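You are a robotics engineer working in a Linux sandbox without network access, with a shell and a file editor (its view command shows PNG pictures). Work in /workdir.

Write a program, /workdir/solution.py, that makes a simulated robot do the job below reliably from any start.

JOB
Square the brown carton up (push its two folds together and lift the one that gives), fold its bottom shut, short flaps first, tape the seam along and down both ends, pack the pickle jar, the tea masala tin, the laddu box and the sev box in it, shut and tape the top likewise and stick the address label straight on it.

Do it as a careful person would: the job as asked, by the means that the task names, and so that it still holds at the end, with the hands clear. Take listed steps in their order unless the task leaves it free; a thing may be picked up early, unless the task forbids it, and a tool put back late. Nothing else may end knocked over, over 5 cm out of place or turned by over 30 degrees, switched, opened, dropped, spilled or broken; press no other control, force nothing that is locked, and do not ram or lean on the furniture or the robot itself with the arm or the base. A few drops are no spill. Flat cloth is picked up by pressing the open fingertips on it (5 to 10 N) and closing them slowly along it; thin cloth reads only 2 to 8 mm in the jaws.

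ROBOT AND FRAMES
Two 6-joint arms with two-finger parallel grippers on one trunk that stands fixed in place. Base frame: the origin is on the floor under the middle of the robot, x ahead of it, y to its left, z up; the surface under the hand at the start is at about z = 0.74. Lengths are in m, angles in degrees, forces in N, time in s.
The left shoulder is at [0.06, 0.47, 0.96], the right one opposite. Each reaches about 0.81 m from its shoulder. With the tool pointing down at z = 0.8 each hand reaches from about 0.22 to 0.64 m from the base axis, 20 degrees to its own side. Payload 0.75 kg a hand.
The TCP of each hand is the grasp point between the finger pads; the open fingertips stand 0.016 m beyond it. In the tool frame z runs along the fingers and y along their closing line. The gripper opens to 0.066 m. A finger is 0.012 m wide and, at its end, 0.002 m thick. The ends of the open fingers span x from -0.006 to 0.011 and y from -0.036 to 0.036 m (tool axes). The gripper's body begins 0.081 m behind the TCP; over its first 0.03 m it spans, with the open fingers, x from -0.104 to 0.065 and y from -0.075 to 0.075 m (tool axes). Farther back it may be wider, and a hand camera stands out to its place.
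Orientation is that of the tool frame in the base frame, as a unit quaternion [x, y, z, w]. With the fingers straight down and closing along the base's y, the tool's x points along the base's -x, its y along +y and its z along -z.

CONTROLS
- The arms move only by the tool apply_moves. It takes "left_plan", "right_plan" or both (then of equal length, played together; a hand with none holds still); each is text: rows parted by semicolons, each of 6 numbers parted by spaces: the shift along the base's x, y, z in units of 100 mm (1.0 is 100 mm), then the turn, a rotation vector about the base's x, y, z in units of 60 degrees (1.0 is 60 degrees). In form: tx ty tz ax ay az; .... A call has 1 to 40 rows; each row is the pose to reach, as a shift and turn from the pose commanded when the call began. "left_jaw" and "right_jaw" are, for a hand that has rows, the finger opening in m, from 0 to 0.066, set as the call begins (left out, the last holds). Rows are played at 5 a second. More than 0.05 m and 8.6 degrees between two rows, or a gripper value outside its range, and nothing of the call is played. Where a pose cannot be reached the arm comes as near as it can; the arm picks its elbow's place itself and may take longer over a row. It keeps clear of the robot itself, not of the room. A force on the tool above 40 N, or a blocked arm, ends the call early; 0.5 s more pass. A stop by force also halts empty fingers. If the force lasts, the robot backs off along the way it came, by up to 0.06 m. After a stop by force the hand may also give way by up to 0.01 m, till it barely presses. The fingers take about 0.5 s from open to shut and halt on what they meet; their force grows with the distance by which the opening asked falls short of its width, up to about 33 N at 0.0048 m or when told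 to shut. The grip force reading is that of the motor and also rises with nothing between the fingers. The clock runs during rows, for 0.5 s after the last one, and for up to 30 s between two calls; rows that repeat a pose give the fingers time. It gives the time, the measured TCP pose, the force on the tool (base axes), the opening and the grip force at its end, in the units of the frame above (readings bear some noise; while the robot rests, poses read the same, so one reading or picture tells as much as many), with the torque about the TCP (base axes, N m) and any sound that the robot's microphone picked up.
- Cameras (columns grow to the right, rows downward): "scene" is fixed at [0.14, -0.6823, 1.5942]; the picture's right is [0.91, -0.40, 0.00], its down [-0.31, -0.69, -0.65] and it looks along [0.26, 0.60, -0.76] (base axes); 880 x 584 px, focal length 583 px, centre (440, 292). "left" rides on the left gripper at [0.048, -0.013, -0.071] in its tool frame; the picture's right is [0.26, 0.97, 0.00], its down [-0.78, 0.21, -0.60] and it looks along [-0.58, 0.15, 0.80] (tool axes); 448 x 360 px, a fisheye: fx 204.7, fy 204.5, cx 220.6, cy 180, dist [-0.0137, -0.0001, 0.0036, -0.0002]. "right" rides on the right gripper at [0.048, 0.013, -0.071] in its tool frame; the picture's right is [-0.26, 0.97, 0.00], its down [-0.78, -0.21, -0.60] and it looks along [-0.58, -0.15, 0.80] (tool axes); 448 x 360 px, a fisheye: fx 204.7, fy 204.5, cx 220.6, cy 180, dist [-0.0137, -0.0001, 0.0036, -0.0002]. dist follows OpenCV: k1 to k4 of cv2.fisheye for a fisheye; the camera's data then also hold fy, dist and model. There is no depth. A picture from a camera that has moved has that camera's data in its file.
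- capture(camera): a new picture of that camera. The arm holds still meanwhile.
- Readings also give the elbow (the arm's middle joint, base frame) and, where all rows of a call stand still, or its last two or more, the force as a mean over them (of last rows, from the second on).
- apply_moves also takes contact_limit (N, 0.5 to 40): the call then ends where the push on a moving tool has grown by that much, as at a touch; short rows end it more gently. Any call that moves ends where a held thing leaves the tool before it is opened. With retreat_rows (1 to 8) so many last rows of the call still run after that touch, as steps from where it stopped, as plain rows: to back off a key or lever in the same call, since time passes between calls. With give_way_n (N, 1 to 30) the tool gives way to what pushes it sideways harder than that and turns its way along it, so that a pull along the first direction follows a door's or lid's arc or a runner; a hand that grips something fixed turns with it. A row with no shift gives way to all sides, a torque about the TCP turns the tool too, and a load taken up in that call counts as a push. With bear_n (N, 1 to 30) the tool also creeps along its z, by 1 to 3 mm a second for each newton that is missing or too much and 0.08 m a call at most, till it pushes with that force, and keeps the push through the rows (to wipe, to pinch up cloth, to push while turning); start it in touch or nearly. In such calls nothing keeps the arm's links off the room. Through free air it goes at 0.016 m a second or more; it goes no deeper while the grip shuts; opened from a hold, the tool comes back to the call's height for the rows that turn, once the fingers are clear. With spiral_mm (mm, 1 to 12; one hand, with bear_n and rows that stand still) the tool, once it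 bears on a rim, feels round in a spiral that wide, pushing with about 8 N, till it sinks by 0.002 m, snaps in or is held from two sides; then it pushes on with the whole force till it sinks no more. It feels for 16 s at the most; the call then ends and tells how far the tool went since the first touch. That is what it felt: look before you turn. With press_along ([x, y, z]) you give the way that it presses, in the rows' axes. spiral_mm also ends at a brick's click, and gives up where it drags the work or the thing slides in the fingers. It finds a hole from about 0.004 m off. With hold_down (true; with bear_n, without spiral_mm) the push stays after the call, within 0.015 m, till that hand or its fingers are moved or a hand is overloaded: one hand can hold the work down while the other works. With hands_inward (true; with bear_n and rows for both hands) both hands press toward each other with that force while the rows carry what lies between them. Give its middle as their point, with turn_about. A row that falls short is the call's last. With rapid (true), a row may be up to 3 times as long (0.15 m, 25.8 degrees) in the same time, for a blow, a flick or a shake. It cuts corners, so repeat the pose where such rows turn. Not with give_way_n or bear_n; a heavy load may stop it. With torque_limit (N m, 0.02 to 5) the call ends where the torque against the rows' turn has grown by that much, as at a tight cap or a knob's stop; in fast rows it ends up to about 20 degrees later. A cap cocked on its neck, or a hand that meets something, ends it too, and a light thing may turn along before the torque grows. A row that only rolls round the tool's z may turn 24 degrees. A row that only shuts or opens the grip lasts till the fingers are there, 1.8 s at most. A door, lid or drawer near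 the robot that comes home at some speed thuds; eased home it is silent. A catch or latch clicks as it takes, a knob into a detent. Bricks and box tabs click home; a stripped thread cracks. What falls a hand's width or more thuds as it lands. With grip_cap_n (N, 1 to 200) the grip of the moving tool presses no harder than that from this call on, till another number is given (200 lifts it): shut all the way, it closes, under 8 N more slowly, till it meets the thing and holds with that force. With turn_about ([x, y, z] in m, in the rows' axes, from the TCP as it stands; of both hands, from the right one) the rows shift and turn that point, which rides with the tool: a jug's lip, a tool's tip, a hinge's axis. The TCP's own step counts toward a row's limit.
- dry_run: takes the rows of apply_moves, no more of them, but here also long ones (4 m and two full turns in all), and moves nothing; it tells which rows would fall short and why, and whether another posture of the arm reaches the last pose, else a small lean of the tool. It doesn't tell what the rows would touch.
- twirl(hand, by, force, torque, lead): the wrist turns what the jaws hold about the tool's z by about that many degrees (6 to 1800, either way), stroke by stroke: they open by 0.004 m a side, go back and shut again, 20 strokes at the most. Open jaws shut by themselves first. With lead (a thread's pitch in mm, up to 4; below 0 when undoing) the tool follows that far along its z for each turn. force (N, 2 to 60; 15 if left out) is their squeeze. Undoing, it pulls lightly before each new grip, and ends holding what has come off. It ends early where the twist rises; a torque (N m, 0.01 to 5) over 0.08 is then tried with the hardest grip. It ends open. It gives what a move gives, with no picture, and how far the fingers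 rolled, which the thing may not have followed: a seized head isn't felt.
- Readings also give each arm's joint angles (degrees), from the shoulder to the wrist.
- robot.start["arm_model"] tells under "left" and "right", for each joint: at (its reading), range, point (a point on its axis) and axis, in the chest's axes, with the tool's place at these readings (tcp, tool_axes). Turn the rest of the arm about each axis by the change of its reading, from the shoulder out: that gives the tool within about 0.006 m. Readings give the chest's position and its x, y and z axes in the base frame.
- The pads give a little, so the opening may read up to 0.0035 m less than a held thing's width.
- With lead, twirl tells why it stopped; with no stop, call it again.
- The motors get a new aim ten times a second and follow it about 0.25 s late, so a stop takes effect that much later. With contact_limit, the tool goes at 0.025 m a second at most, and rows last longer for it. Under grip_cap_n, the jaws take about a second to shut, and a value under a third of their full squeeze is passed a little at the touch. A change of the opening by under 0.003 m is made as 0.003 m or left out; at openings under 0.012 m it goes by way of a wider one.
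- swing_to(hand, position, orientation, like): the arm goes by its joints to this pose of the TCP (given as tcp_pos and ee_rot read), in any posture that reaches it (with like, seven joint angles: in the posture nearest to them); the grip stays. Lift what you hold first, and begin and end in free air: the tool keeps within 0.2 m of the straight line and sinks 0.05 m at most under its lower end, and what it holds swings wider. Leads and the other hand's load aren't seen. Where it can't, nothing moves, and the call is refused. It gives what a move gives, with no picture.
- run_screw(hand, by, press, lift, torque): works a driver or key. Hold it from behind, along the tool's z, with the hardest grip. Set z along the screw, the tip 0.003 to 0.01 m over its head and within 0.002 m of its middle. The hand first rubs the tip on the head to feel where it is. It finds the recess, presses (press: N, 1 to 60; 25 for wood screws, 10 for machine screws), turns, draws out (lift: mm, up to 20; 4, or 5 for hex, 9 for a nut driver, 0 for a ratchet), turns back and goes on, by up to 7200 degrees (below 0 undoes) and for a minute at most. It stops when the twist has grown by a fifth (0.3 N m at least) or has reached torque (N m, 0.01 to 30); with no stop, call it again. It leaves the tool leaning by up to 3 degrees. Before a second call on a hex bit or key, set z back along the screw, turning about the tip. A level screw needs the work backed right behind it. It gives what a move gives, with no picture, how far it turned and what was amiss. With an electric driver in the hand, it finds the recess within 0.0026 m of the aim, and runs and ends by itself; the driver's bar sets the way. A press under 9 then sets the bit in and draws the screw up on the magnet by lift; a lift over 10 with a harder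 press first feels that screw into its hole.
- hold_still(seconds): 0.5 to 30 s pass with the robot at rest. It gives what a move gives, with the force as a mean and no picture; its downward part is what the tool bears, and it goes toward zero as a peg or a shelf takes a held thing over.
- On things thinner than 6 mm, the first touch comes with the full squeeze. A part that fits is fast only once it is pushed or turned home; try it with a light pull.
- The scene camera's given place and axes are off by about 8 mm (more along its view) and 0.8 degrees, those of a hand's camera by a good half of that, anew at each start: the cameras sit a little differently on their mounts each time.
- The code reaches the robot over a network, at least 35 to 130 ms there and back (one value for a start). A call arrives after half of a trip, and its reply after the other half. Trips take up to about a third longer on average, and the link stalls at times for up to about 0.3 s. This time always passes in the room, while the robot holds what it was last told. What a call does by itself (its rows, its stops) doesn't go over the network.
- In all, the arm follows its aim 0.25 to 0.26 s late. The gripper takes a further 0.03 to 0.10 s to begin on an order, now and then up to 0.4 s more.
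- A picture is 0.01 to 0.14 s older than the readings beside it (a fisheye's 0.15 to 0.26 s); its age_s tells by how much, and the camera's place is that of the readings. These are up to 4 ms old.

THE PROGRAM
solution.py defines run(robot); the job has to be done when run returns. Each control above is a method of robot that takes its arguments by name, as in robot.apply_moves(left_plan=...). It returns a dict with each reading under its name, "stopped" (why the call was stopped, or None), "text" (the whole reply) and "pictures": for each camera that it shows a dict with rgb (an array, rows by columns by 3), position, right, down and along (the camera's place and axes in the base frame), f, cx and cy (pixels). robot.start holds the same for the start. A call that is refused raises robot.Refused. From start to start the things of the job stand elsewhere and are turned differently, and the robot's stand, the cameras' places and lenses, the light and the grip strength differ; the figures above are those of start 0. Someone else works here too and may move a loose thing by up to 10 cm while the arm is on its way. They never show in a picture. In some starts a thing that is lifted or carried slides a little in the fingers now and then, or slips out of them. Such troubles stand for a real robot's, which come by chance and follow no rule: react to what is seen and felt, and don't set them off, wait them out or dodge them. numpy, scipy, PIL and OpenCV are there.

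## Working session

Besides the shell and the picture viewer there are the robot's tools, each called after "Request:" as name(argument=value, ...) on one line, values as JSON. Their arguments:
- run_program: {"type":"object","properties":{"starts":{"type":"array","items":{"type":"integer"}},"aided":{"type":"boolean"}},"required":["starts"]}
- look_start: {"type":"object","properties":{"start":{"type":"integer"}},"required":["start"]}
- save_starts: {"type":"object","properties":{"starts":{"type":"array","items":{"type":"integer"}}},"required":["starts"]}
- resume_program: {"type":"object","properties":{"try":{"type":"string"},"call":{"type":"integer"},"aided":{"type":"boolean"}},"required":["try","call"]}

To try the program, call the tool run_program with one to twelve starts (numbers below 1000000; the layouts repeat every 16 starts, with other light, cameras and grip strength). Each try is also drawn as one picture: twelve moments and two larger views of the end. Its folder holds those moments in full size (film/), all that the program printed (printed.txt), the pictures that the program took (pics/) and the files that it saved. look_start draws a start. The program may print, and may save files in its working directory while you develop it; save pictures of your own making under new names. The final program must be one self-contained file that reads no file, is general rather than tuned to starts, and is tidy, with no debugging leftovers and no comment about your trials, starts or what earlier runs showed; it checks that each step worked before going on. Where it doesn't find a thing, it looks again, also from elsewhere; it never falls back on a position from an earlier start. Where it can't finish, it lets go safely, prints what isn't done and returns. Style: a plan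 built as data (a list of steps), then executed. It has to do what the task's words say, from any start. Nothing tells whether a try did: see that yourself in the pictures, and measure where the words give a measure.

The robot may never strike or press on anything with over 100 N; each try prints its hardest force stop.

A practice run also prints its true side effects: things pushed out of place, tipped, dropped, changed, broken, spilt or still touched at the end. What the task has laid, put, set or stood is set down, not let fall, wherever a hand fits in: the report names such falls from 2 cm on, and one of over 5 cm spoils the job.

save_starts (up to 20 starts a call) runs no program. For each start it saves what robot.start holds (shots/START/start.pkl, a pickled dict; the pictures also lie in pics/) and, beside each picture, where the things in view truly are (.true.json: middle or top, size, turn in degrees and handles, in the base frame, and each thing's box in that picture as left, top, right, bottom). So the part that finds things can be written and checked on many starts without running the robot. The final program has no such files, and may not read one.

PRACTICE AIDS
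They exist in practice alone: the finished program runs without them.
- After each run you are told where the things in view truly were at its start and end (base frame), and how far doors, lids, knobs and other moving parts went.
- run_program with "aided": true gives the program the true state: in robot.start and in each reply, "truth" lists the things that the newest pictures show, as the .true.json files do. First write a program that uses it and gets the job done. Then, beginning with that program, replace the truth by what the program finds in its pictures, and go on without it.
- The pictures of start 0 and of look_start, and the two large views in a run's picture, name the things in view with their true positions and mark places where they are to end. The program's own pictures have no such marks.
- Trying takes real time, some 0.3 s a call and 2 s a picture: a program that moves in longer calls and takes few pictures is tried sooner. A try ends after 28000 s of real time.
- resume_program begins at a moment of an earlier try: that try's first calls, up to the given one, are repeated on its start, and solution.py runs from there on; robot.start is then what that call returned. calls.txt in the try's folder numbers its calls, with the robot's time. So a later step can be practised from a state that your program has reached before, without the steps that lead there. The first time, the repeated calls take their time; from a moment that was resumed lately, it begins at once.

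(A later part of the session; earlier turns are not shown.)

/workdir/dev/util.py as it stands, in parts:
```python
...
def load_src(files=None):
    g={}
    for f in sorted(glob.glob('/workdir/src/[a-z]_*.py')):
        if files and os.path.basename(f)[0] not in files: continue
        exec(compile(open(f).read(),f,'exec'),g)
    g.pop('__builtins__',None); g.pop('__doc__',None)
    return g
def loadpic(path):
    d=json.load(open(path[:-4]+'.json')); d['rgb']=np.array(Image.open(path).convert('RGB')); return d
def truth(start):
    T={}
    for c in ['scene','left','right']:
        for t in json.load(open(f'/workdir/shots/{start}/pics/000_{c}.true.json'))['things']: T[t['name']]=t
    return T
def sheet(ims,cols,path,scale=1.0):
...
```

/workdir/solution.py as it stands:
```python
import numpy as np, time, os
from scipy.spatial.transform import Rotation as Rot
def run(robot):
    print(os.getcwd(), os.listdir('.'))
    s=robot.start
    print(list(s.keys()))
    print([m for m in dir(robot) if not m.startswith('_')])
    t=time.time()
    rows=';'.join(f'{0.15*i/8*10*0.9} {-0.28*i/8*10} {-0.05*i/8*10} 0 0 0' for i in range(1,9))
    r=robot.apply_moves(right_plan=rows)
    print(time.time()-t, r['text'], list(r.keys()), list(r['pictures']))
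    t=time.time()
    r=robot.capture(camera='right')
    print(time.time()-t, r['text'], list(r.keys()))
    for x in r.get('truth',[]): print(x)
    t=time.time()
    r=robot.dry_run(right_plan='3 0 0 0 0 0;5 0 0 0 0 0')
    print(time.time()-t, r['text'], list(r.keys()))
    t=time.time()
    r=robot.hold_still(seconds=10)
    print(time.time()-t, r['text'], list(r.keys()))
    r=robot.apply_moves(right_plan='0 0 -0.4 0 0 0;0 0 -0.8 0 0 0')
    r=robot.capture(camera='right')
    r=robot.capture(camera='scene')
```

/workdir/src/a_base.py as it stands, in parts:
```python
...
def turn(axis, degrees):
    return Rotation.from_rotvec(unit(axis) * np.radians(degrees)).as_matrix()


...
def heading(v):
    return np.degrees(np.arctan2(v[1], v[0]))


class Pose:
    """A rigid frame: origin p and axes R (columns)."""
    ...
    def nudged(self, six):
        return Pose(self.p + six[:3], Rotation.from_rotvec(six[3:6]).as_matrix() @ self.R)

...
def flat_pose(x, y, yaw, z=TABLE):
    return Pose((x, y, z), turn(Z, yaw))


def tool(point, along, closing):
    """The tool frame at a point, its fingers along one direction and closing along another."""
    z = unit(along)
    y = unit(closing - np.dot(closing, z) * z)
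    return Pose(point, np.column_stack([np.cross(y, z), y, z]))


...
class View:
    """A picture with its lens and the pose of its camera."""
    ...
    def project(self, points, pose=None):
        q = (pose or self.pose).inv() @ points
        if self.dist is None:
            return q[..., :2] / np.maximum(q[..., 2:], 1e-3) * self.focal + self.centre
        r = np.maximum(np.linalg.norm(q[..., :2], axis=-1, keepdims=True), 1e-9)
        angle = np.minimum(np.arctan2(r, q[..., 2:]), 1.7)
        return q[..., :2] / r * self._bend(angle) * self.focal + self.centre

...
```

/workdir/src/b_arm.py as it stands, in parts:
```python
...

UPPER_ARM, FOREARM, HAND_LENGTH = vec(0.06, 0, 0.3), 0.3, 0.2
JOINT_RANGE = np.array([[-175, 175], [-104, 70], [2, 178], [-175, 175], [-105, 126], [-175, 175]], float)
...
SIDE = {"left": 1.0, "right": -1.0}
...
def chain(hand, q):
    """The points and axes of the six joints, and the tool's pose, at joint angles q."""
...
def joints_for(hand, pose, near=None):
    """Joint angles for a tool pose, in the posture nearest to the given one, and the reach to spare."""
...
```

```bash
cd /workdir; sed -i 's/vec(0.06, 0, 0.3), 0.3, 0.2$/vec(0.05955, 0, 0.3), 0.3, 0.1997/' src/b_arm.py; cat > src/c_rig.py <<'E'


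class Rig:
    """Moves the two arms along paths given in true coordinates, and takes pictures."""

    def __init__(self, robot):
        self.robot = robot
        self.state = robot.start
        self.aim = {hand: self.read(hand) for hand in HANDS}
        self.errors = {hand: ArmErrors(hand) for hand in HANDS}

    def read(self, hand):
        return Pose(self.state[hand + "_tcp_pos"], Rotation.from_quat(self.state[hand + "_ee_rot"]).as_matrix())

    def joints(self, hand):
        return np.delete(np.array(self.state[hand + "_joint angles"], float), 2)

    def width(self, hand):
        return self.state[hand + "_width"]

    def force(self, hand):
        return np.array(self.state[hand + "_ft_force"], float)

    def pose(self, hand):
        """Where the tool truly is."""
        return self.errors[hand].true_pose(self.read(hand), self.joints(hand))

    def goal(self, hand):
        """Where the tool was last told to be."""
        return self.errors[hand].true_pose(self.aim[hand], self.joints(hand))

    def move(self, left=None, right=None, speed=0.12, spin=35.0, jaws=None, rest=0, by_joints=False, **options):
        """Takes the hands through waypoints in step with each other. Returns why it stopped early, if it did."""
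        ways = {hand: [way] if isinstance(way, Pose) else list(way)
                for hand, way in zip(HANDS, (left, right)) if way is not None}
        for hand in jaws or ():
            ways.setdefault(hand, [self.goal(hand)])
        count = max(len(way) for way in ways.values())
        for hand, way in ways.items():
            q = self.joints(hand)
            way += [way[-1]] * (count - len(way))
            for i, pose in enumerate(way):
                q = joints_for(hand, pose, q)[0]
                way[i] = self.errors[hand].read_pose(pose, q)
            way.insert(0, self.aim[hand])
        rows = self._rows(ways, min(speed / 5, 0.045), min(spin / 5, 8.0), by_joints)
        for hand in rows:
            rows[hand] += [rows[hand][-1]] * rest
        options.update({hand + "_jaw": float(np.clip(width, 0, 0.066)) for hand, width in (jaws or {}).items()})
        total = len(next(iter(rows.values())))
        size = int(np.ceil(total / np.ceil(total / 40)))
        for first in range(0, total, size):
            stopped = self._play({hand: row[first:first + size] for hand, row in rows.items()}, options)
            if stopped:
                return stopped
        return None

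    def _rows(self, ways, stride, swing, by_joints):
        """Poses at even paces along the ways."""
        dense = {hand: [way[0]] for hand, way in ways.items()}
        for hand, way in ways.items():
            q = joints_for(hand, way[0], self.joints(hand))[0]
            for a, b in zip(way, way[1:]):
                start, q = q, joints_for(hand, b, q)[0]
                parts = np.linspace(0, 1, 25)[1:] if by_joints else [1.0]
                dense[hand] += [chain(hand, start + t * (q - start))[2] if t < 1 else b for t in parts]
        costs = np.max([[max(a.gap(b)[0] / stride, a.gap(b)[1] / swing, 1e-6) for a, b in zip(way, way[1:])]
                        for way in dense.values()], axis=0)
        clock = np.r_[0, np.cumsum(costs)]
        ticks = np.linspace(0, clock[-1], int(np.ceil(clock[-1])) + 1)[1:]
        places = np.interp(ticks, clock, np.arange(len(clock)))
        rows = {}
        for hand, way in dense.items():
            legs = np.minimum(places.astype(int), len(way) - 2)
            rows[hand] = [way[i].nudged((t - i) * way[i].to(way[i + 1])) for i, t in zip(legs, places)]
        return rows

    def _play(self, rows, options):
        scale = np.r_[[10.0] * 3, [3 / np.pi] * 3]
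        plans = {hand + "_plan": ";".join(" ".join(f"{v:.5f}" for v in self.aim[hand].to(pose) * scale) for pose in row)
                 for hand, row in rows.items()}
        self.state = self.robot.apply_moves(**plans, **options)
        stopped = self.state["stopped"]
        for hand, row in rows.items():
            self.aim[hand] = self.read(hand) if stopped else row[-1]
        return stopped

    def view(self, camera):
        reply = self.robot.capture(camera=camera)
        return View(reply["pictures"][camera])
E
cat >> src/b_arm.py <<'E'


class ArmErrors:
    def __init__(self, hand):
        self.hand = hand

    def true_pose(self, pose, q):
        return pose

    def read_pose(self, pose, q):
        return pose
E
cat > dev/harness.py <<'E'


# ================= dev harness (not in the final program)
import pickle, json, time, traceback, os, sys
np.set_printoptions(precision=4, suppress=True, linewidth=200)


class Spy:
    def __init__(self, robot):
        self._r = robot
        self.start = robot.start
        self.Refused = robot.Refused
        self.n = globals().get('RESUME_CALL', 0)
        self.last = robot.start
        self.truth = {t['name']: t for t in robot.start.get('truth', [])}
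        self.f = open('log.pkl', 'wb')
        self.tag = ''

    def __getattr__(self, name):
        def call(**kw):
            self.n += 1
            r = getattr(self._r, name)(**kw)
            if 'time_s' in r and 'left_tcp_pos' in r:
                self.last = r
            for t in r.get('truth', []) or []:
                self.truth[t['name']] = t
            rec = {k: v for k, v in r.items() if k != 'pictures'}
            pickle.dump(dict(n=self.n, name=name, kw=kw, reply=rec, tag=self.tag,
                             state={k: v for k, v in self.last.items() if k not in ('pictures', 'text', 'truth', 'arm_model')}), self.f)
            self.f.flush()
            if r.get('stopped'):
                LOG(f'  [{self.n}] stopped:', r['stopped'])
            extra = {k: v for k, v in r.items() if any(w in k for w in ('sound', 'heard', 'short', 'note'))}
            if extra:
                LOG(f'  [{self.n}]', extra)
            return r
        return call


_logf = None


def LOG(*a):
    global _logf
    if _logf is None:
        _logf = open('log.txt', 'w')
    print(*a, file=_logf, flush=True)
E
cat > dev/mk.py <<'E'
import sys,glob
src=''.join(open(f).read() for f in sorted(glob.glob('/workdir/src/[a-z]_*.py')))
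if len(sys.argv)>1:
    src+=open('/workdir/dev/harness.py').read()+'\n\n'
    for a in sys.argv[2:]: src+=a+'\n'
    src+=open(sys.argv[1]).read()
open('/workdir/solution.py','w').write(src)
compile(src,'solution.py','exec')
E
cat > dev/e_cal.py <<'E'
def run(robot):
    robot=Spy(robot); rig=Rig(robot)
    rng=np.random.default_rng(1)
    a=np.array(robot.truth['brown carton left wall']['centre']); b=np.array(robot.truth['brown carton back wall']['centre'])
    C=(a+b)/2
    park={h:tool(vec(0.35,0.42*SIDE[h],1.02),-Z,Y) for h in HANDS}
    for h in HANDS:
        rig.move(left=park['left'],right=park['right'],speed=0.2,by_joints=True)
        M=rig.read(h).inv()@View(robot.start['pictures'][h]).pose if False else None
        T0=Pose(robot.start[h+'_tcp_pos'],Rotation.from_quat(robot.start[h+'_ee_rot']).as_matrix())
        M=T0.inv()@View(robot.start['pictures'][h]).pose
        poses=[]
        while len(poses)<30:
            p=vec(rng.uniform(0.25,0.52),C[1]+SIDE[h]*rng.uniform(-0.08,0.25),rng.uniform(0.85,1.05))
            az=rng.uniform(-180,180); tilt=rng.uniform(0,70)
            al=turn(Z,az)@turn(Y,-tilt)@(-Z)
            T=tool(p,al,turn(Z,rng.uniform(-180,180))@Y)
            q,spare=joints_for(h,T)
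            if spare<0.01 or abs(q[3])>100 or abs(q[5])>140 or not 20<q[4]<115 or q[2]>160: continue
            cam=T@M; d=cam.inv()@C
            # carton above the fingers in the picture
            if abs(d[0]/d[2])>0.4 or not -0.55<d[1]/d[2]<0.0 or d[2]<0.16: continue
            body=T@np.array([[x,y,z] for x in(-.104,.065) for y in(-.075,.075) for z in (-.081,-.2)])
            if body[:,2].min()<0.86 or body[:,0].max()>0.6: continue
            poses.append((q,T))
        q=rig.joints(h)
        while poses:
            i=int(np.argmin([np.abs(p[0]-q).max() for p in poses])); q,T=poses.pop(i)
            rig.move(**{h:T},speed=0.2,spin=40,by_joints=True,rest=2)
            LOG(robot.n,h,q.round(0),(rig.joints(h)-q).round(1),rig.read(h).p-T.p,rig.force(h))
            rig.view(h)
E
python3 dev/mk.py dev/e_cal.py
```

```text
(no output)
```

Request:
run_program(starts=[8,3], aided=true)

```text
start 8: the program ran to its end; ended at 140 s after 122 calls; force stops 0; side effects: none; picture: runs/004_start8/film.png
truly, at the start (base frame, m): brown carton middle [0.424, 0.09, 0.742], turned -90.0 degrees; pickle jar middle [0.429, 0.327, 0.78], turned 140.0 degrees; brown carton inside top [0.382, 0.09, 0.813], turned -90.0 degrees; tea masala tin middle [0.365, 0.398, 0.779], turned 126.0 degrees; laddu box middle [0.506, 0.395, 0.764], turned 135.0 degrees; sev box middle [0.442, 0.467, 0.766], turned 135.0 degrees; address label middle [0.393, -0.395, 0.815], turned -90.0 degrees; brown carton back bottom flap middle [0.341, -0.05, 0.751], turned to 0.0 degrees (shut 90.0, open 0.0); brown carton back wall middle [0.425, -0.05, 0.751], turned to 178.0 degrees (shut 90.0, open 0.0); brown carton front bottom flap middle [0.341, 0.09, 0.742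], turned to 0.0 degrees (shut 90.0, open 0.0); brown carton left bottom flap middle [0.345, 0.125, 0.748], turned to 0.0 degrees (shut 90.0, open 0.0); brown carton left wall middle [0.424, 0.125, 0.748], turned to 2.0 degrees (shut 90.0, open 0.0); brown carton back top flap middle [0.508, -0.05, 0.751], turned to 0.0 degrees (shut 90.0, open 0.0); brown carton front top flap middle [0.508, 0.09, 0.742], turned to 0.0 degrees (shut 90.0, open 0.0); brown carton left top flap middle [0.504, 0.125, 0.748], turned to 0.0 degrees (shut 90.0, open 0.0); yellow tray middle [0.438, 0.399, 0.746], turned 132.0 degrees
truly, at the end (base frame, m): brown carton middle [0.424, 0.09, 0.742], turned -90.0 degrees; pickle jar middle [0.429, 0.327, 0.78], turned 140.0 degrees; brown carton inside top [0.382, 0.09, 0.813], turned -90.0 degrees; tea masala tin middle [0.365, 0.398, 0.779], turned 126.0 degrees; laddu box middle [0.506, 0.395, 0.764], turned 135.0 degrees; sev box middle [0.442, 0.467, 0.766], turned 135.0 degrees; address label middle [0.393, -0.395, 0.815], turned -90.0 degrees; brown carton back bottom flap middle [0.341, -0.05, 0.751], turned to 0.0 degrees (shut 90.0, open 0.0); brown carton back wall middle [0.425, -0.05, 0.751], turned to 178.0 degrees (shut 90.0, open 0.0); yellow tray middle [0.438, 0.399, 0.746], turned 132.0 degrees; brown carton front bottom flap middle [0.341, 0.09, 0.742], turned to 0.0 degrees (shut 90.0, open 0.0); brown carton left bottom flap middle [0.345, 0.125, 0.748], turned to 0.0 degrees (shut 90.0, open 0.0); brown carton back top flap middle [0.508, -0.05, 0.751], turned to 0.0 degrees (shut 90.0, open 0.0); brown carton left wall middle [0.424, 0.125, 0.748], turned to 2.0 degrees (shut 90.0, open 0.0); brown carton front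 top flap middle [0.508, 0.09, 0.742], turned to 0.0 degrees (shut 90.0, open 0.0); red tape gun middle [0.46, -0.254, 0.769], turned 0.0 degrees
truly, parts that move: brown carton back bottom flap turns from 90 (shut) to 0 (open) degrees: 0 at the start, 0 to 0 on the way, 0 at the end; brown carton back wall turns from 90 (shut) to 0 (open) degrees: 178 at the start, 178 to 178 on the way, 178 at the end; brown carton front bottom flap turns from 90 (shut) to 0 (open) degrees: 0 at the start, 0 to 0 on the way, 0 at the end; brown carton left bottom flap turns from 90 (shut) to 0 (open) degrees: 0 at the start, 0 to 0 on the way, 0 at the end; brown carton left wall turns from 90 (shut) to 0 (open) degrees: 2 at the start, 2 to 2 on the way, 2 at the end; brown carton back top flap turns from 90 (shut) to 0 (open) degrees: 0 at the start, 0 to 0 on the way, 0 at the end; brown carton front top flap turns from 90 (shut) to 0 (open) degrees: 0 at the start, 0 to 0 on the way, 0 at the end; brown carton left top flap turns from 90 (shut) to 0 (open) degrees: 0 at the start, 0 to 0 on the way, 0 at the end

start 3: the program ran to its end; ended at 133 s after 122 calls; force stops 0; side effects: none; picture: runs/004_start3/film.png
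truly, at the start (base frame, m): brown carton middle [0.425, -0.01, 0.742], turned -90.0 degrees; pickle jar middle [0.368, 0.274, 0.78], turned 53.0 degrees; brown carton inside top [0.382, -0.01, 0.813], turned -90.0 degrees; tea masala tin middle [0.436, 0.341, 0.779], turned 39.0 degrees; laddu box middle [0.44, 0.2, 0.764], turned 48.0 degrees; sev box middle [0.509, 0.268, 0.766], turned 48.0 degrees; address label middle [0.393, -0.495, 0.815], turned -90.0 degrees; brown carton back bottom flap middle [0.341, -0.15, 0.751], turned to 0.0 degrees (shut 90.0, open 0.0); brown carton back wall middle [0.425, -0.15, 0.751], turned to 178.0 degrees (shut 90.0, open 0.0); brown carton front bottom flap middle [0.341, -0.01, 0.742], turned to 0.0 degrees (shut 90.0, open 0.0); yellow tray middle [0.441, 0.268, 0.746], turned 45.0 degrees; brown carton left bottom flap middle [0.345, 0.025, 0.748], turned to 0.0 degrees (shut 90.0, open 0.0); brown carton left wall middle [0.424, 0.025, 0.748], turned to 2.0 degrees (shut 90.0, open 0.0); brown carton back top flap middle [0.508, -0.15, 0.751], turned to 0.0 degrees (shut 90.0, open 0.0); brown carton front top flap middle [0.508, -0.01, 0.742], turned to 0.0 degrees (shut 90.0, open 0.0); brown carton left top flap middle [0.504, 0.025, 0.748], turned to 0.0 degrees (shut 90.0, open 0.0)
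truly, at the end (base frame, m): brown carton middle [0.425, -0.01, 0.742], turned -90.0 degrees; pickle jar middle [0.368, 0.274, 0.78], turned 53.0 degrees; brown carton inside top [0.382, -0.01, 0.813], turned -90.0 degrees; tea masala tin middle [0.436, 0.341, 0.779], turned 39.0 degrees; laddu box middle [0.44, 0.2, 0.764], turned 48.0 degrees; sev box middle [0.509, 0.268, 0.766], turned 48.0 degrees; address label middle [0.393, -0.495, 0.815], turned -90.0 degrees; brown carton back wall middle [0.425, -0.15, 0.751], turned to 178.0 degrees (shut 90.0, open 0.0); brown carton back bottom flap middle [0.341, -0.15, 0.751], turned to 0.0 degrees (shut 90.0, open 0.0); brown carton front bottom flap middle [0.341, -0.01, 0.742], turned to 0.0 degrees (shut 90.0, open 0.0); brown carton left bottom flap middle [0.345, 0.025, 0.748], turned to 0.0 degrees (shut 90.0, open 0.0); brown carton left wall middle [0.424, 0.025, 0.748], turned to 2.0 degrees (shut 90.0, open 0.0); brown carton back top flap middle [0.508, -0.15, 0.751], turned to 0.0 degrees (shut 90.0, open 0.0); brown carton front top flap middle [0.508, -0.01, 0.742], turned to 0.0 degrees (shut 90.0, open 0.0); brown carton left top flap middle [0.504, 0.025, 0.748], turned to 0.0 degrees (shut 90.0, open 0.0); yellow tray middle [0.441, 0.268, 0.746], turned 45.0 degrees
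truly, parts that move: brown carton back bottom flap turns from 90 (shut) to 0 (open) degrees: 0 at the start, 0 to 0 on the way, 0 at the end; brown carton back wall turns from 90 (shut) to 0 (open) degrees: 178 at the start, 178 to 178 on the way, 178 at the end; brown carton front bottom flap turns from 90 (shut) to 0 (open) degrees: 0 at the start, 0 to 0 on the way, 0 at the end; brown carton left bottom flap turns from 90 (shut) to 0 (open) degrees: 0 at the start, 0 to 0 on the way, 0 at the end; brown carton left wall turns from 90 (shut) to 0 (open) degrees: 2 at the start, 2 to 2 on the way, 2 at the end; brown carton back top flap turns from 90 (shut) to 0 (open) degrees: 0 at the start, 0 to 0 on the way, 0 at the end; brown carton front top flap turns from 90 (shut) to 0 (open) degrees: 0 at the start, 0 to 0 on the way, 0 at the end; brown carton left top flap turns from 90 (shut) to 0 (open) degrees: 0 at the start, 0 to 0 on the way, 0 at the end
```

```bash
cd /workdir; head -12 runs/004_start8/log.txt; ls runs/004_start8/pics | head -12; cat > tmp/t.py <<'E'
import sys; sys.path.insert(0,'/workdir/dev')
from util import *
f=sorted(glob.glob('runs/004_start8/pics/*.png'))[3:]
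sheet([f[i] for i in (2,9,15,22,33,40,47,55)],4,'tmp/a.png',1.1)
E
python3 tmp/t.py
```

```text
2 left [ 23.  13.  83.  20.  92. -10.] [-0.3 -0.4  0.5  0.3 -0.3  0.4] [-0.0005  0.0014  0.0012] [-3.5  1.9 -1.7]
4 left [ 37.  28.  86.  16.  68. -33.] [-0.8 -0.6 -0.3  0.8  0.9 -0.2] [0.0022 0.0026 0.0069] [ 1.4 -0.4  1.3]
6 left [ 57.   9.  87.  -0.  85. -46.] [-0.6  1.7 -0.3  0.9  0.7 -0.2] [ 0.0008  0.0003 -0.0104] [ 0.   0.2 -1.1]
8 left [ 43.  42.  58.   0.  81. -28.] [-0.1 -0.6  0.7  0.6  0.3 -0.5] [-0.0033  0.0016  0.0022] [-3.4  3.1 -0.1]
10 left [58. 37. 75.  1. 70. -9.] [-0.6  1.5  0.3  0.5  0.3 -0.7] [-0.0005  0.0062 -0.014 ] [ 3.  -5.  -1.3]
12 left [ 69.  18.  85. -10.  66.   2.] [-0.8  1.2  0.3  0.7 -0.1 -1.1] [ 0.0038  0.0029 -0.0117] [ 1.4 -4.7  1.3]
14 left [ 68.  29.  88. -19.  69. -10.] [-0.2 -1.1  0.9  0.7 -0.8 -0.2] [-0.0013  0.0009  0.0031] [ 0.  -0.6  0.9]
16 left [ 57.   8. 102. -16.  69.  -2.] [ 0.1  1.7 -0.8  0.3 -0.1 -0.8] [ 0.0008 -0.0042 -0.0082] [ 1.8 -3.8 -0.8]
18 left [48. 19. 87. 20. 71. 14.] [ 0.  -1.   1.  -0.2 -0.2 -0.1] [-0.002   0.0029  0.0028] [-3.2  2.9  0.3]
20 left [39. 33. 57. 26. 91. 17.] [ 0.3 -1.   1.1 -0.3 -0.5  0.5] [-0.0029  0.0006  0.0027] [-3.6  4.2 -1.4]
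22 left [65. 46. 36.  4. 99. 34.] [ 0.2 -0.7  1.2 -0.4 -0.6  0.1] [-0.0005  0.0012  0.0001] [-2.7  6.7 -1.9]
24 left [42. 33. 57. 20. 79. 57.] [ 0.3  2.2 -0.5 -0.9  0.4  0.3] [ 0.0004 -0.0009 -0.0201] [ 4.9 -3.7  0.3]
000_left.json
000_left.png
000_right.json
000_right.png
000_scene.json
000_scene.png
004_left.json
004_left.png
006_left.json
006_left.png
008_left.json
008_left.png
```

View /workdir/tmp/a.png

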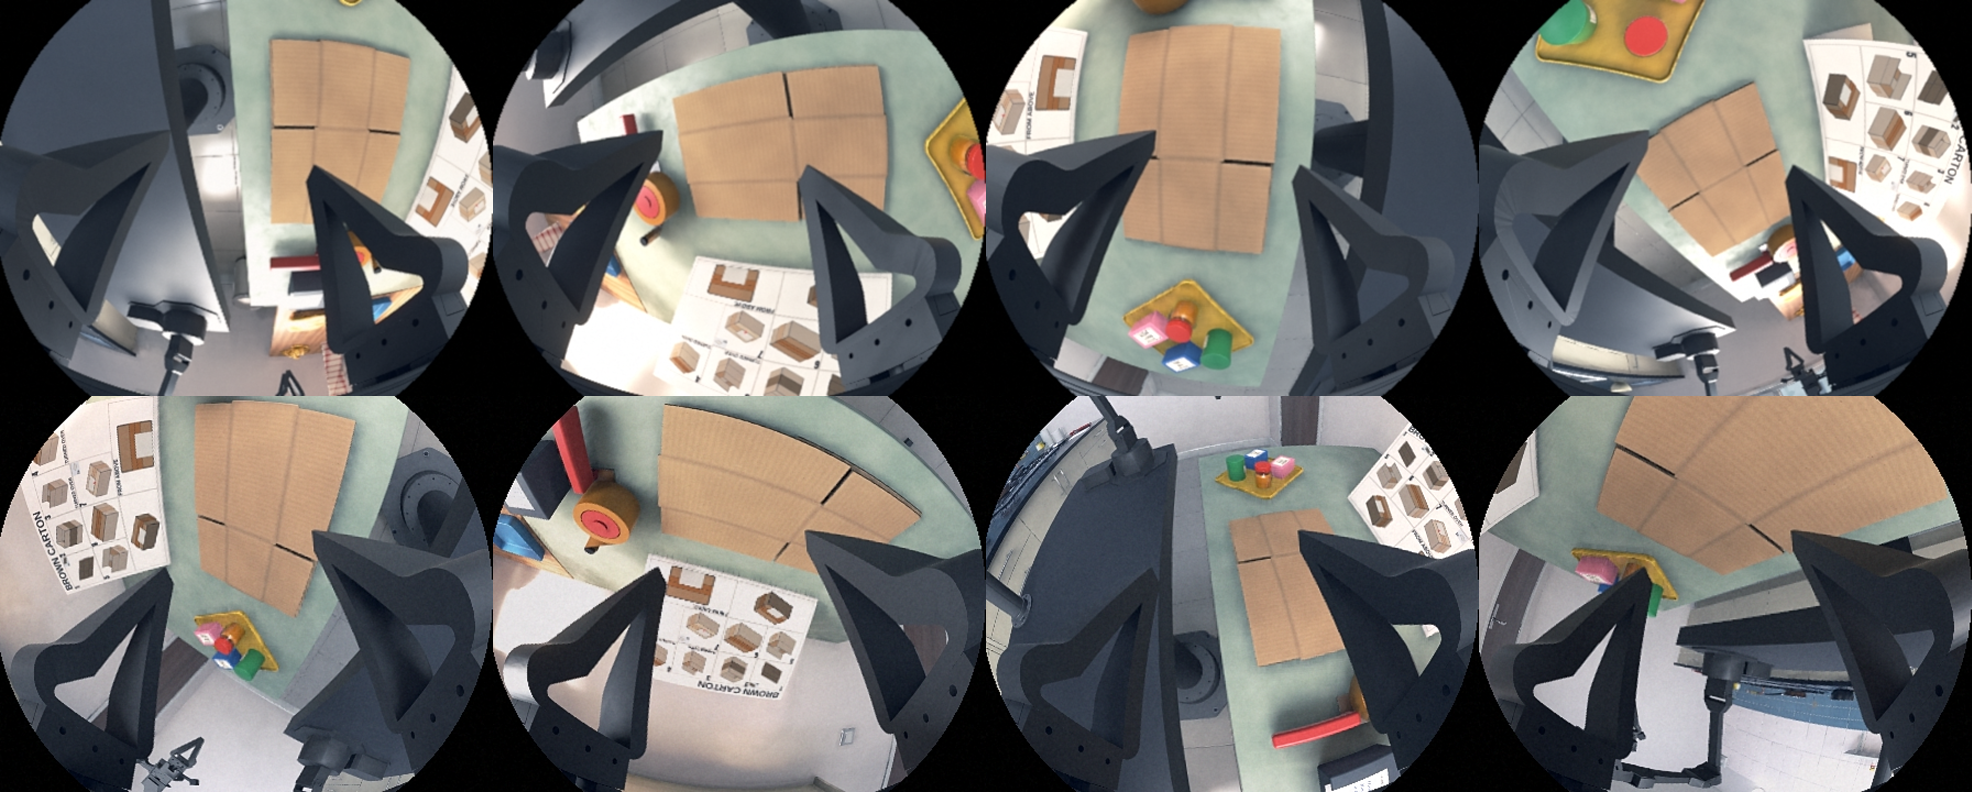

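```bash
cd /workdir; cat > src/d_edges.py <<'E'


# ---------------------------------------------------------------- edges in pictures

def sample(image, pixels):
    return ndimage.map_coordinates(image, [pixels[..., 1], pixels[..., 0]], order=1, mode="nearest")


def inside_picture(view, pixels, margin=3):
    height, width = view.rgb.shape[:2]
    return ((pixels >= margin) & (pixels <= vec(width - 1 - margin, height - 1 - margin))).all(-1)


def dark_areas(view, level=70):
    """Where the fingers, the arms and the rim of the lens hide the scene."""
    dark = (cv2.GaussianBlur(view.rgb, (0, 0), 1.0)[..., 0] < level).astype(np.uint8)
    dark = cv2.morphologyEx(dark, cv2.MORPH_OPEN, np.ones((7, 7), np.uint8))
    return cv2.dilate(dark, np.ones((7, 7), np.uint8)).astype(np.float32)


def spread(segments, pitch=0.008, trim=0.004):
    """Points along segments (start, end, inward direction), each with its tangent and inward direction."""
    rows = []
    for a, b, inward in segments:
        length = np.linalg.norm(b - a)
        for t in np.linspace(trim, length - trim, max(2, int(length / pitch))):
            rows.append([a + (b - a) * t / length, (b - a) / length, inward])
    return np.array(rows)


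def trace(view, image, marks, reach, hidden=None, line=False):
    """Looks across each mark for a fall of the image from its inner to its outer side, or for a thin valley.

    Returns the pixel found, the normal there and the strength of the find (0 where it is hidden)."""
    at = view.project(marks[:, 0])
    tangent = view.project(marks[:, 0] + 0.001 * marks[:, 1]) - at
    tangent /= np.linalg.norm(tangent, axis=1, keepdims=True) + 1e-9
    normal = tangent[:, ::-1] * vec(1, -1)
    inward = view.project(marks[:, 0] + 0.001 * marks[:, 2]) - at
    normal *= np.where((normal * inward).sum(1) > 0, -1.0, 1.0)[:, None]
    steps = np.arange(-reach - 4, reach + 4.01, 0.5)
    across = at[:, None] + steps[None, :, None] * normal[:, None]
    profile = np.mean([sample(image, across + k * tangent[:, None]) for k in (-2, -1, 0, 1, 2)], axis=0)
    if line:
        response = ndimage.gaussian_filter1d(profile, 3.0, order=2, axis=1) * 30
    else:
        response = -ndimage.gaussian_filter1d(profile, 2.0, order=1, axis=1) * 6
    weighted = response * (np.abs(steps) <= reach) * (1 - 0.4 * (steps / reach) ** 2)
    best = np.clip(weighted.argmax(1), 1, len(steps) - 2)
    low, mid, high = (response[np.arange(len(best)), best + k] for k in (-1, 0, 1))
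    offset = steps[best] + 0.5 * np.clip(0.5 * (low - high) / np.minimum(low - 2 * mid + high, -1e-9), -1, 1)
    found = at + offset[:, None] * normal
    seen = inside_picture(view, found) & (mid >= low) & (mid >= high)
    if hidden is not None:
        seen &= (sample(hidden, found) < 0.1) & (sample(hidden, at) < 0.1)
    return found, normal, np.where(seen, mid, 0.0)
E
cat > dev/calfit.py <<'E'
import sys; sys.path.insert(0,'/workdir/dev')
from util import *
globals().update(load_src())
def readlog(run):
    f=open(run+'/log.pkl','rb'); L=[]
    while True:
        try: L.append(pickle.load(f))
        except EOFError: return L
def cframe(T):
    a=np.array(T['brown carton left wall']['centre']); b=np.array(T['brown carton back wall']['centre'])
    yaw=heading(b-a); u=turn(Z,yaw)@X
    c=(a+0.035*u+b-0.14*u)/2
    return flat_pose(c[0],c[1],yaw)
def chroma(v):
    f=v.rgb.astype(np.float32)
    return (f[...,0]-f[...,1])/(f.sum(2)+30)
def outline():
    S=[]
    zl=lambda u:0.0075+(u+.105)/.14*0.005
    for s in (-1,1):
        S.append((vec(-.102,s*.1145,zl(-.102)),vec(.032,s*.1145,zl(.032)),-s*Y))
        S.append((vec(.038,s*.118,.0125),vec(.242,s*.118,.0125),-s*Y))
        S.append((vec(-.102,s*.05,.007),vec(-.102,s*.114,.007),X))
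        S.append((vec(.242,s*.05,.0125),vec(.242,s*.118,.0125),-X))
    S.append((vec(-.105,-.044,.007),vec(-.105,.044,.007),X))
    S.append((vec(.245,-.044,.0125),vec(.245,.044,.0125),-X))
    return S
def place(C,m): return np.stack([C@m[:,0],m[:,1]@C.R.T,m[:,2]@C.R.T],1)
def fit(v,C):
    m=place(C,spread(outline())); im=chroma(v); hid=dark_areas(v); P0=v.pose
    for reach in (22,14,8,4,3):
        f,n,s=trace(v,im,m,reach,hid); k=s>0.025
        def res(x):
            return np.r_[((v.project(m[k,0],P0.nudged(x))-f[k])*n[k]).sum(1), x[:3]/0.02*reach/4, x[3:]/0.08*reach/4]
        r=least_squares(res,P0.to(v.pose),loss='cauchy',f_scale=reach/5,x_scale=0.01); v.pose=P0.nudged(r.x)
    return r,k.sum()
if __name__=='__main__':
    acc=0;cnt=0
    for run,s in [('runs/004_start8',8),('runs/004_start3',3)]:
        C=cframe(truth(s))
        for f in sorted(glob.glob(run+'/pics/*.png'))[3:]:
            v=View(loadpic(f)); r,k=fit(v,C)
            e=np.median(np.abs(r.fun[:-6]))
            #print(f,k,round(e,2),(r.x[:3]*1000).round(0),np.degrees(r.x[3:]).round(1))
            if k>100 and e<0.4:
                u,w=np.meshgrid(np.arange(-.13,.27,.0004),np.arange(-.14,.14,.0004))
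                P=C@np.dstack([u,w,np.minimum(0.0125,0.0075+(u+.105)/.14*0.005)]); q=v.project(P).astype(np.float32)
                im=cv2.remap(v.rgb.astype(np.float32),q[...,0],q[...,1],cv2.INTER_CUBIC)
                ok=(cv2.remap(1-dark_areas(v),q[...,0],q[...,1],cv2.INTER_LINEAR)>0.99)/np.linalg.norm(P-v.pose.p,axis=2)**4
                acc=acc+im*ok[...,None]; cnt=cnt+ok
    im=acc/cnt[...,None]; np.save('tmp/avg.npy',im)
    Image.fromarray(np.clip(im,0,255).astype(np.uint8)).save('tmp/a.png')
E
time python3 dev/calfit.py
```

```text
real	0m9.284s
user	0m9.178s
sys	0m0.413s
```

View /workdir/tmp/a.png

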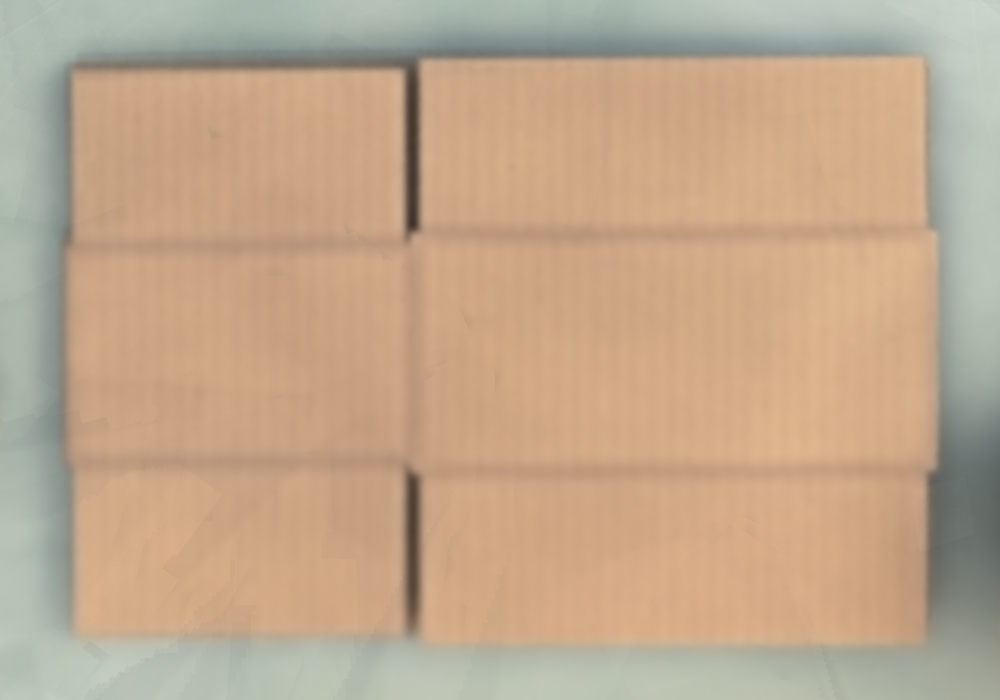

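```bash
cd /workdir; cat > dev/calfit2.py <<'E'
from calfit import *
zl=lambda u:min(0.0125,0.0076+(u+.105)/.14*0.005)
def P(u,v): return vec(u,v,zl(u))
names=[];S=[];Ln=[];lnames=[]
for s in (-1,1):
    S.append((P(-.102,s*.1145),P(.032,s*.1145),-s*Y)); names.append('shorttip')
    S.append((P(.038,s*.118),P(.242,s*.118),-s*Y)); names.append('longtip')
    S.append((P(-.102,s*.05),P(-.102,s*.114),X)); names.append('lflapside')
    S.append((P(.242,s*.05),P(.242,s*.118),-X)); names.append('rflapside')
    Ln.append((P(-.102,s*.0435),P(.032,s*.0435),-s*Y)); lnames.append('lcrease')
    Ln.append((P(.038,s*.047),P(.242,s*.047),-s*Y)); lnames.append('rcrease')
    Ln.append((P(.035,s*.05),P(.035,s*.112),X)); lnames.append('slot')
S.append((P(-.105,-.044),P(-.105,.044),X)); names.append('lwall')
S.append((P(.245,-.044),P(.245,.044),-X)); names.append('rwall')
ME=spread(S); ML=spread(Ln)
NE=np.concatenate([[n]*len(spread([s])) for n,s in zip(names,S)]); NL=np.concatenate([[n]*len(spread([s])) for n,s in zip(lnames,Ln)])
def finds(v,C,reach):
    f=v.rgb.astype(np.float32); hid=dark_areas(v)
    a=trace(v,f[...,0]-0.5*f[...,2],place(C,ME),reach,hid)
    b=trace(v,f.mean(2),place(C,ML),reach,hid,line=True)
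    k=np.r_[a[2]>15,b[2]>4]
    return np.r_[ME,ML][k],np.r_[a[0],b[0]][k],np.r_[a[1],b[1]][k],np.r_[NE,NL][k]
def fit2(v,C):
    P0=v.pose; fit(v,C)
    for reach in (4,3):
        m,f,n,nm=finds(v,C,reach); p=C@m[:,0]
        def res(x): return ((v.project(p,P0.nudged(x))-f)*n).sum(1)
        r=least_squares(res,P0.to(v.pose),loss='cauchy',f_scale=0.4,x_scale=0.01); v.pose=P0.nudged(r.x)
    return r,(m,f,n,nm),P0
def collect(runs):
    D=[]
    for run,s in runs:
        C=cframe(truth(s)); L={r['n']:r for r in readlog(run)}
        prev={}
        for f in sorted(glob.glob(run+'/pics/*.png'))[3:]:
            n=int(os.path.basename(f)[:3])-1; h=os.path.basename(f)[4:-4]
            if h=='scene': continue
            v=View(loadpic(f)); r,obs,P0=fit2(v,C); st=L[n]['state']; assert L[n]['name']=='capture'
            q=np.delete(st[h+'_joint angles'],2)
            T=Pose(st[h+'_tcp_pos'],Rotation.from_quat(st[h+'_ee_rot']).as_matrix())
            cov=np.linalg.inv(r.jac.T@r.jac+1e-6*np.eye(6))*0.4**2
            D.append(dict(run=run,s=s,h=h,q=q,prev=prev.get(h,q),T=(T.p,T.R),P0=(P0.p,P0.R),x=r.x,cov=cov,obs=obs,e=np.median(np.abs(r.fun)),fun=r.fun,f=f,C=(C.p,C.R),P=(v.pose.p,v.pose.R)))
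            prev[h]=q
    return D
if __name__=='__main__':
    D=collect([('runs/004_start8',8),('runs/004_start3',3)])
    pickle.dump(D,open('tmp/D.pkl','wb'))
    bias={}
    for d in D:
        m,f,n,nm=d['obs']; C=Pose(*d['C']); v=View(loadpic(d['f'])); v.pose=Pose(*d['P'])
        sc=((v.project(C@(m[:,0]-0.001*m[:,2]))-v.project(C@m[:,0]))*n).sum(1)
        if d['e']<0.4:
            for a,b in zip(nm,-d['fun']/sc): bias.setdefault(a,[]).append(b)
    print({str(k):round(float(np.median(b)),2) for k,b in bias.items()})
    for d in D[:30:2]+D[30:60:3]: print(d['h'],d['q'].round(0),len(d['fun']),round(d['e'],2),(d['x'][:3]*1000).round(0),np.degrees(d['x'][3:]).round(1),(np.sqrt(np.diag(d['cov']))*1000).round(1))
E
cd dev; sed -i 's#^globals().update(load_src())#globals().update(load_src()); os.chdir("/workdir")#' calfit.py; time python3 calfit2.py
```

```text
Traceback (most recent call last):
  File "/workdir/dev/calfit2.py", line 46, in <module>
    D=collect([('runs/004_start8',8),('runs/004_start3',3)])
  File "/workdir/dev/calfit2.py", line 38, in collect
    v=View(loadpic(f)); r,obs,P0=fit2(v,C); st=L[n]['state']; assert L[n]['name']=='capture'
                                                                     ^^^^^^^^^^^^^^^^^^^^^^^
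AssertionError

real	0m0.570s
user	0m0.693s
sys	0m0.067s
```

```bash
cd /workdir; head -4 runs/004_start8/calls.txt; cd dev; python3 -c "
from calfit import *
print([(r['n'],r['name']) for r in readlog('runs/004_start8')][:70])
print([os.path.basename(f) for f in sorted(glob.glob('runs/004_start8/pics/*.png'))][:40])"
```

```text
1 3.0 s apply_moves
2 5.0 s apply_moves
3 5.1 s capture
4 7.1 s apply_moves
[(1, 'apply_moves'), (2, 'apply_moves'), (3, 'capture'), (4, 'apply_moves'), (5, 'capture'), (6, 'apply_moves'), (7, 'capture'), (8, 'apply_moves'), (9, 'capture'), (10, 'apply_moves'), (11, 'capture'), (12, 'apply_moves'), (13, 'capture'), (14, 'apply_moves'), (15, 'capture'), (16, 'apply_moves'), (17, 'capture'), (18, 'apply_moves'), (19, 'capture'), (20, 'apply_moves'), (21, 'capture'), (22, 'apply_moves'), (23, 'capture'), (24, 'apply_moves'), (25, 'capture'), (26, 'apply_moves'), (27, 'capture'), (28, 'apply_moves'), (29, 'capture'), (30, 'apply_moves'), (31, 'capture'), (32, 'apply_moves'), (33, 'capture'), (34, 'apply_moves'), (35, 'capture'), (36, 'apply_moves'), (37, 'capture'), (38, 'apply_moves'), (39, 'capture'), (40, 'apply_moves'), (41, 'capture'), (42, 'apply_moves'), (43, 'capture'), (44, 'apply_moves'), (45, 'capture'), (46, 'apply_moves'), (47, 'capture'), (48, 'apply_moves'), (49, 'capture'), (50, 'apply_moves'), (51, 'capture'), (52, 'apply_moves'), (53, 'capture'), (54, 'apply_moves'), (55, 'capture'), (56, 'apply_moves'), (57, 'capture'), (58, 'apply_moves'), (59, 'capture'), (60, 'apply_moves'), (61, 'capture'), (62, 'apply_moves'), (63, 'apply_moves'), (64, 'capture'), (65, 'apply_moves'), (66, 'capture'), (67, 'apply_moves'), (68, 'capture'), (69, 'apply_moves'), (70, 'capture')]
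['000_left.png', '000_right.png', '000_scene.png', '004_left.png', '006_left.png', '008_left.png', '011_left.png', '013_left.png', '015_left.png', '018_left.png', '020_left.png', '022_left.png', '025_left.png', '027_left.png', '029_left.png', '032_left.png', '034_left.png', '036_left.png', '039_left.png', '041_left.png', '043_left.png', '046_left.png', '048_left.png', '051_left.png', '053_left.png', '056_left.png', '058_left.png', '060_left.png', '063_left.png', '065_left.png', '067_left.png', '070_left.png', '072_left.png', '076_right.png', '078_right.png', '081_right.png', '083_right.png', '085_right.png', '088_right.png', '090_right.png']
```

```bash
cd /workdir; df -h . | tail -1; python3 - <<'E'
s=open('dev/calfit.py').read()
s=s.replace("def cframe","""def captures(run):
    L=[r for r in readlog(run) if r['name']=='capture']
    F=[f for f in sorted(glob.glob(run+'/pics/*.png'),key=lambda f:int(os.path.basename(f).split('_')[0])) if not os.path.basename(f).startswith('000')]
    F=F[len(F)-len(L):]
    return list(zip(L,F))
def cframe""")
open('dev/calfit.py','w').write(s)
s=open('dev/calfit2.py').read()
s=s.replace("for f in sorted(glob.glob(run+'/pics/*.png'))[3:]:\n            n=int(os.path.basename(f)[:3])-1; h=os.path.basename(f)[4:-4]","for rec,f in captures(run):\n            h=rec['kw']['camera']; assert h in f")
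s=s.replace("st=L[n]['state']; assert L[n]['name']=='capture'","st=rec['state']")
open('dev/calfit2.py','w').write(s)
E
cd dev; time python3 calfit2.py
```

```text
/dev/vda        252G  1.6G   80G   2% /
{'shorttip': -0.02, 'longtip': -0.02, 'lflapside': -0.12, 'rflapside': -0.34, 'lwall': -0.49, 'lcrease': 0.3, 'rcrease': 0.74, 'slot': 0.05, 'rwall': -0.18}
left [ 23.  12.  84.  20.  91. -10.] 179 0.14 [ 7.  8. -5.] [-3.9 -1.7 -4.4] [1.6 0.7 0.8 2.4 4.1 1. ]
left [ 57.  10.  86.   1.  85. -46.] 161 0.17 [10. -4.  4.] [-2.4  1.9 -4.9] [1.1 1.2 0.9 3.2 3.3 1.3]
left [58. 38. 76.  2. 70. -9.] 161 0.2 [ 7. -2.  5.] [-2.5  1.7 -4.3] [0.3 0.6 0.4 1.5 1.7 1.1]
left [ 68.  28.  89. -18.  68. -10.] 173 0.2 [ 4. -3.  5.] [-0.8  2.6 -4.4] [0.3 0.4 0.5 1.3 1.8 1. ]
left [48. 18. 88. 20. 70. 13.] 173 0.17 [8. 5. 3.] [-3.2 -0.6 -4.2] [0.8 0.7 0.7 2.2 3.  1. ]
left [65. 45. 37.  3. 98. 34.] 178 0.18 [8. 4. 7.] [-2.4  1.5 -5.2] [0.6 0.8 0.6 1.9 2.3 1.2]
left [53. 31. 67. -2. 76. 62.] 165 0.16 [4. 8. 6.] [-1.9  0.9 -5. ] [0.6 0.7 0.3 1.9 2.3 0.9]
left [ 57.  51.  48.  -4.  87. 109.] 116 0.16 [-3.  5.  5.] [-2.   1.8 -4.9] [0.4 0.5 0.3 1.4 2.1 1.1]
left [ 25.   8.  91.  32.  73. 107.] 191 0.15 [-8. 10. -0.] [-2.9 -3.6 -3.6] [2.2 1.3 0.7 3.3 5.6 1. ]
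left [ 40.   4.  96.  13.  62. 102.] 181 0.17 [-3.  9.  1.] [-1.7 -1.6 -4.3] [2.1 1.4 1.  3.5 6.  1.3]
left [ 32. -15. 132.  33.  32. -12.] 211 0.14 [4. 6. 2.] [ 0.1 -3.  -2.9] [0.6 0.4 0.8 1.4 2.1 1.1]
left [ 30.   1. 103.   1.  58. -95.] 174 0.19 [ 1. -2. -2.] [-1.  -1.  -4.5] [1.4 0.6 0.8 2.  4.  1.4]
left [  33.   28.   68.    7.   81. -136.] 177 0.13 [-4. -4.  3.] [-2.3 -1.1 -5. ] [0.9 0.7 0.7 2.4 2.9 0.8]
left [  55.   16.   91.  -24.   47. -131.] 171 0.14 [-6. -1. -0.] [ 0.5 -0.4 -4.3] [1.4 0.8 0.3 2.2 4.  1. ]
left [  53.   40.   55.   -3.   82. -121.] 153 0.26 [-5. -7.  3.] [-1.2  0.1 -5.3] [0.8 0.7 0.2 2.3 2.8 0.9]
right [ 37.   7.  84.   6.  82. -21.] 169 0.17 [ 4.  4. -4.] [-0.5  0.6 -1.6] [1.7 1.  0.9 2.5 4.2 1.5]
right [ 71.   9. 100. -34.  54. -27.] 199 0.2 [ 6. -1. -0.] [ 0.8  0.7 -1.2] [0.6 0.7 0.7 2.1 2.3 1.2]
right [52. 52. 45.  2. 83. -2.] 138 0.22 [ 3.  3. -2.] [-1.   0.1 -1.8] [0.6 0.7 0.3 1.9 2.6 1.4]
right [59. 23. 90.  8. 41. 22.] 183 0.22 [6. 0. 2.] [-0.1  1.5 -0.9] [0.4 0.6 0.4 1.9 2.1 1. ]
right [ 68.  29.  86. -35.  45. 126.] 162 0.18 [8. 1. 2.] [ 0.5  0.5 -1.4] [0.4 0.5 0.6 1.4 2.2 1.1]
right [ 43.  -4. 117.  59.  39.  95.] 141 0.17 [10. -2. -4.] [-0.1  2.4  0. ] [1.5 1.9 1.2 5.  4.3 1.4]
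right [ 21.   8. 104.  58.  70.  72.] 161 0.21 [ 6.  1. -9.] [-0.5  2.1 -0.1] [1.4 1.  1.1 3.1 3.5 1.4]
right [ 50.  24.  76.  -6.  84. -78.] 154 0.14 [ 2.  1. -2.] [-0.9 -0.  -1.8] [1.3 0.7 0.6 2.5 4.  1.2]
right [  45.   49.   32.    4.  100. -111.] 169 0.15 [-2. -1. -2.] [-1.1 -0.1 -1.8] [0.7 0.6 0.4 1.9 2.3 1. ]
right [ 77.  42.  62. -50.  71. -82.] 176 0.18 [ 3. -2. -1.] [ 1.  -0.2 -1.4] [0.7 0.7 0.5 1.8 2.5 1.3]
real	0m7.057s
user	0m7.127s
sys	0m0.233s
```

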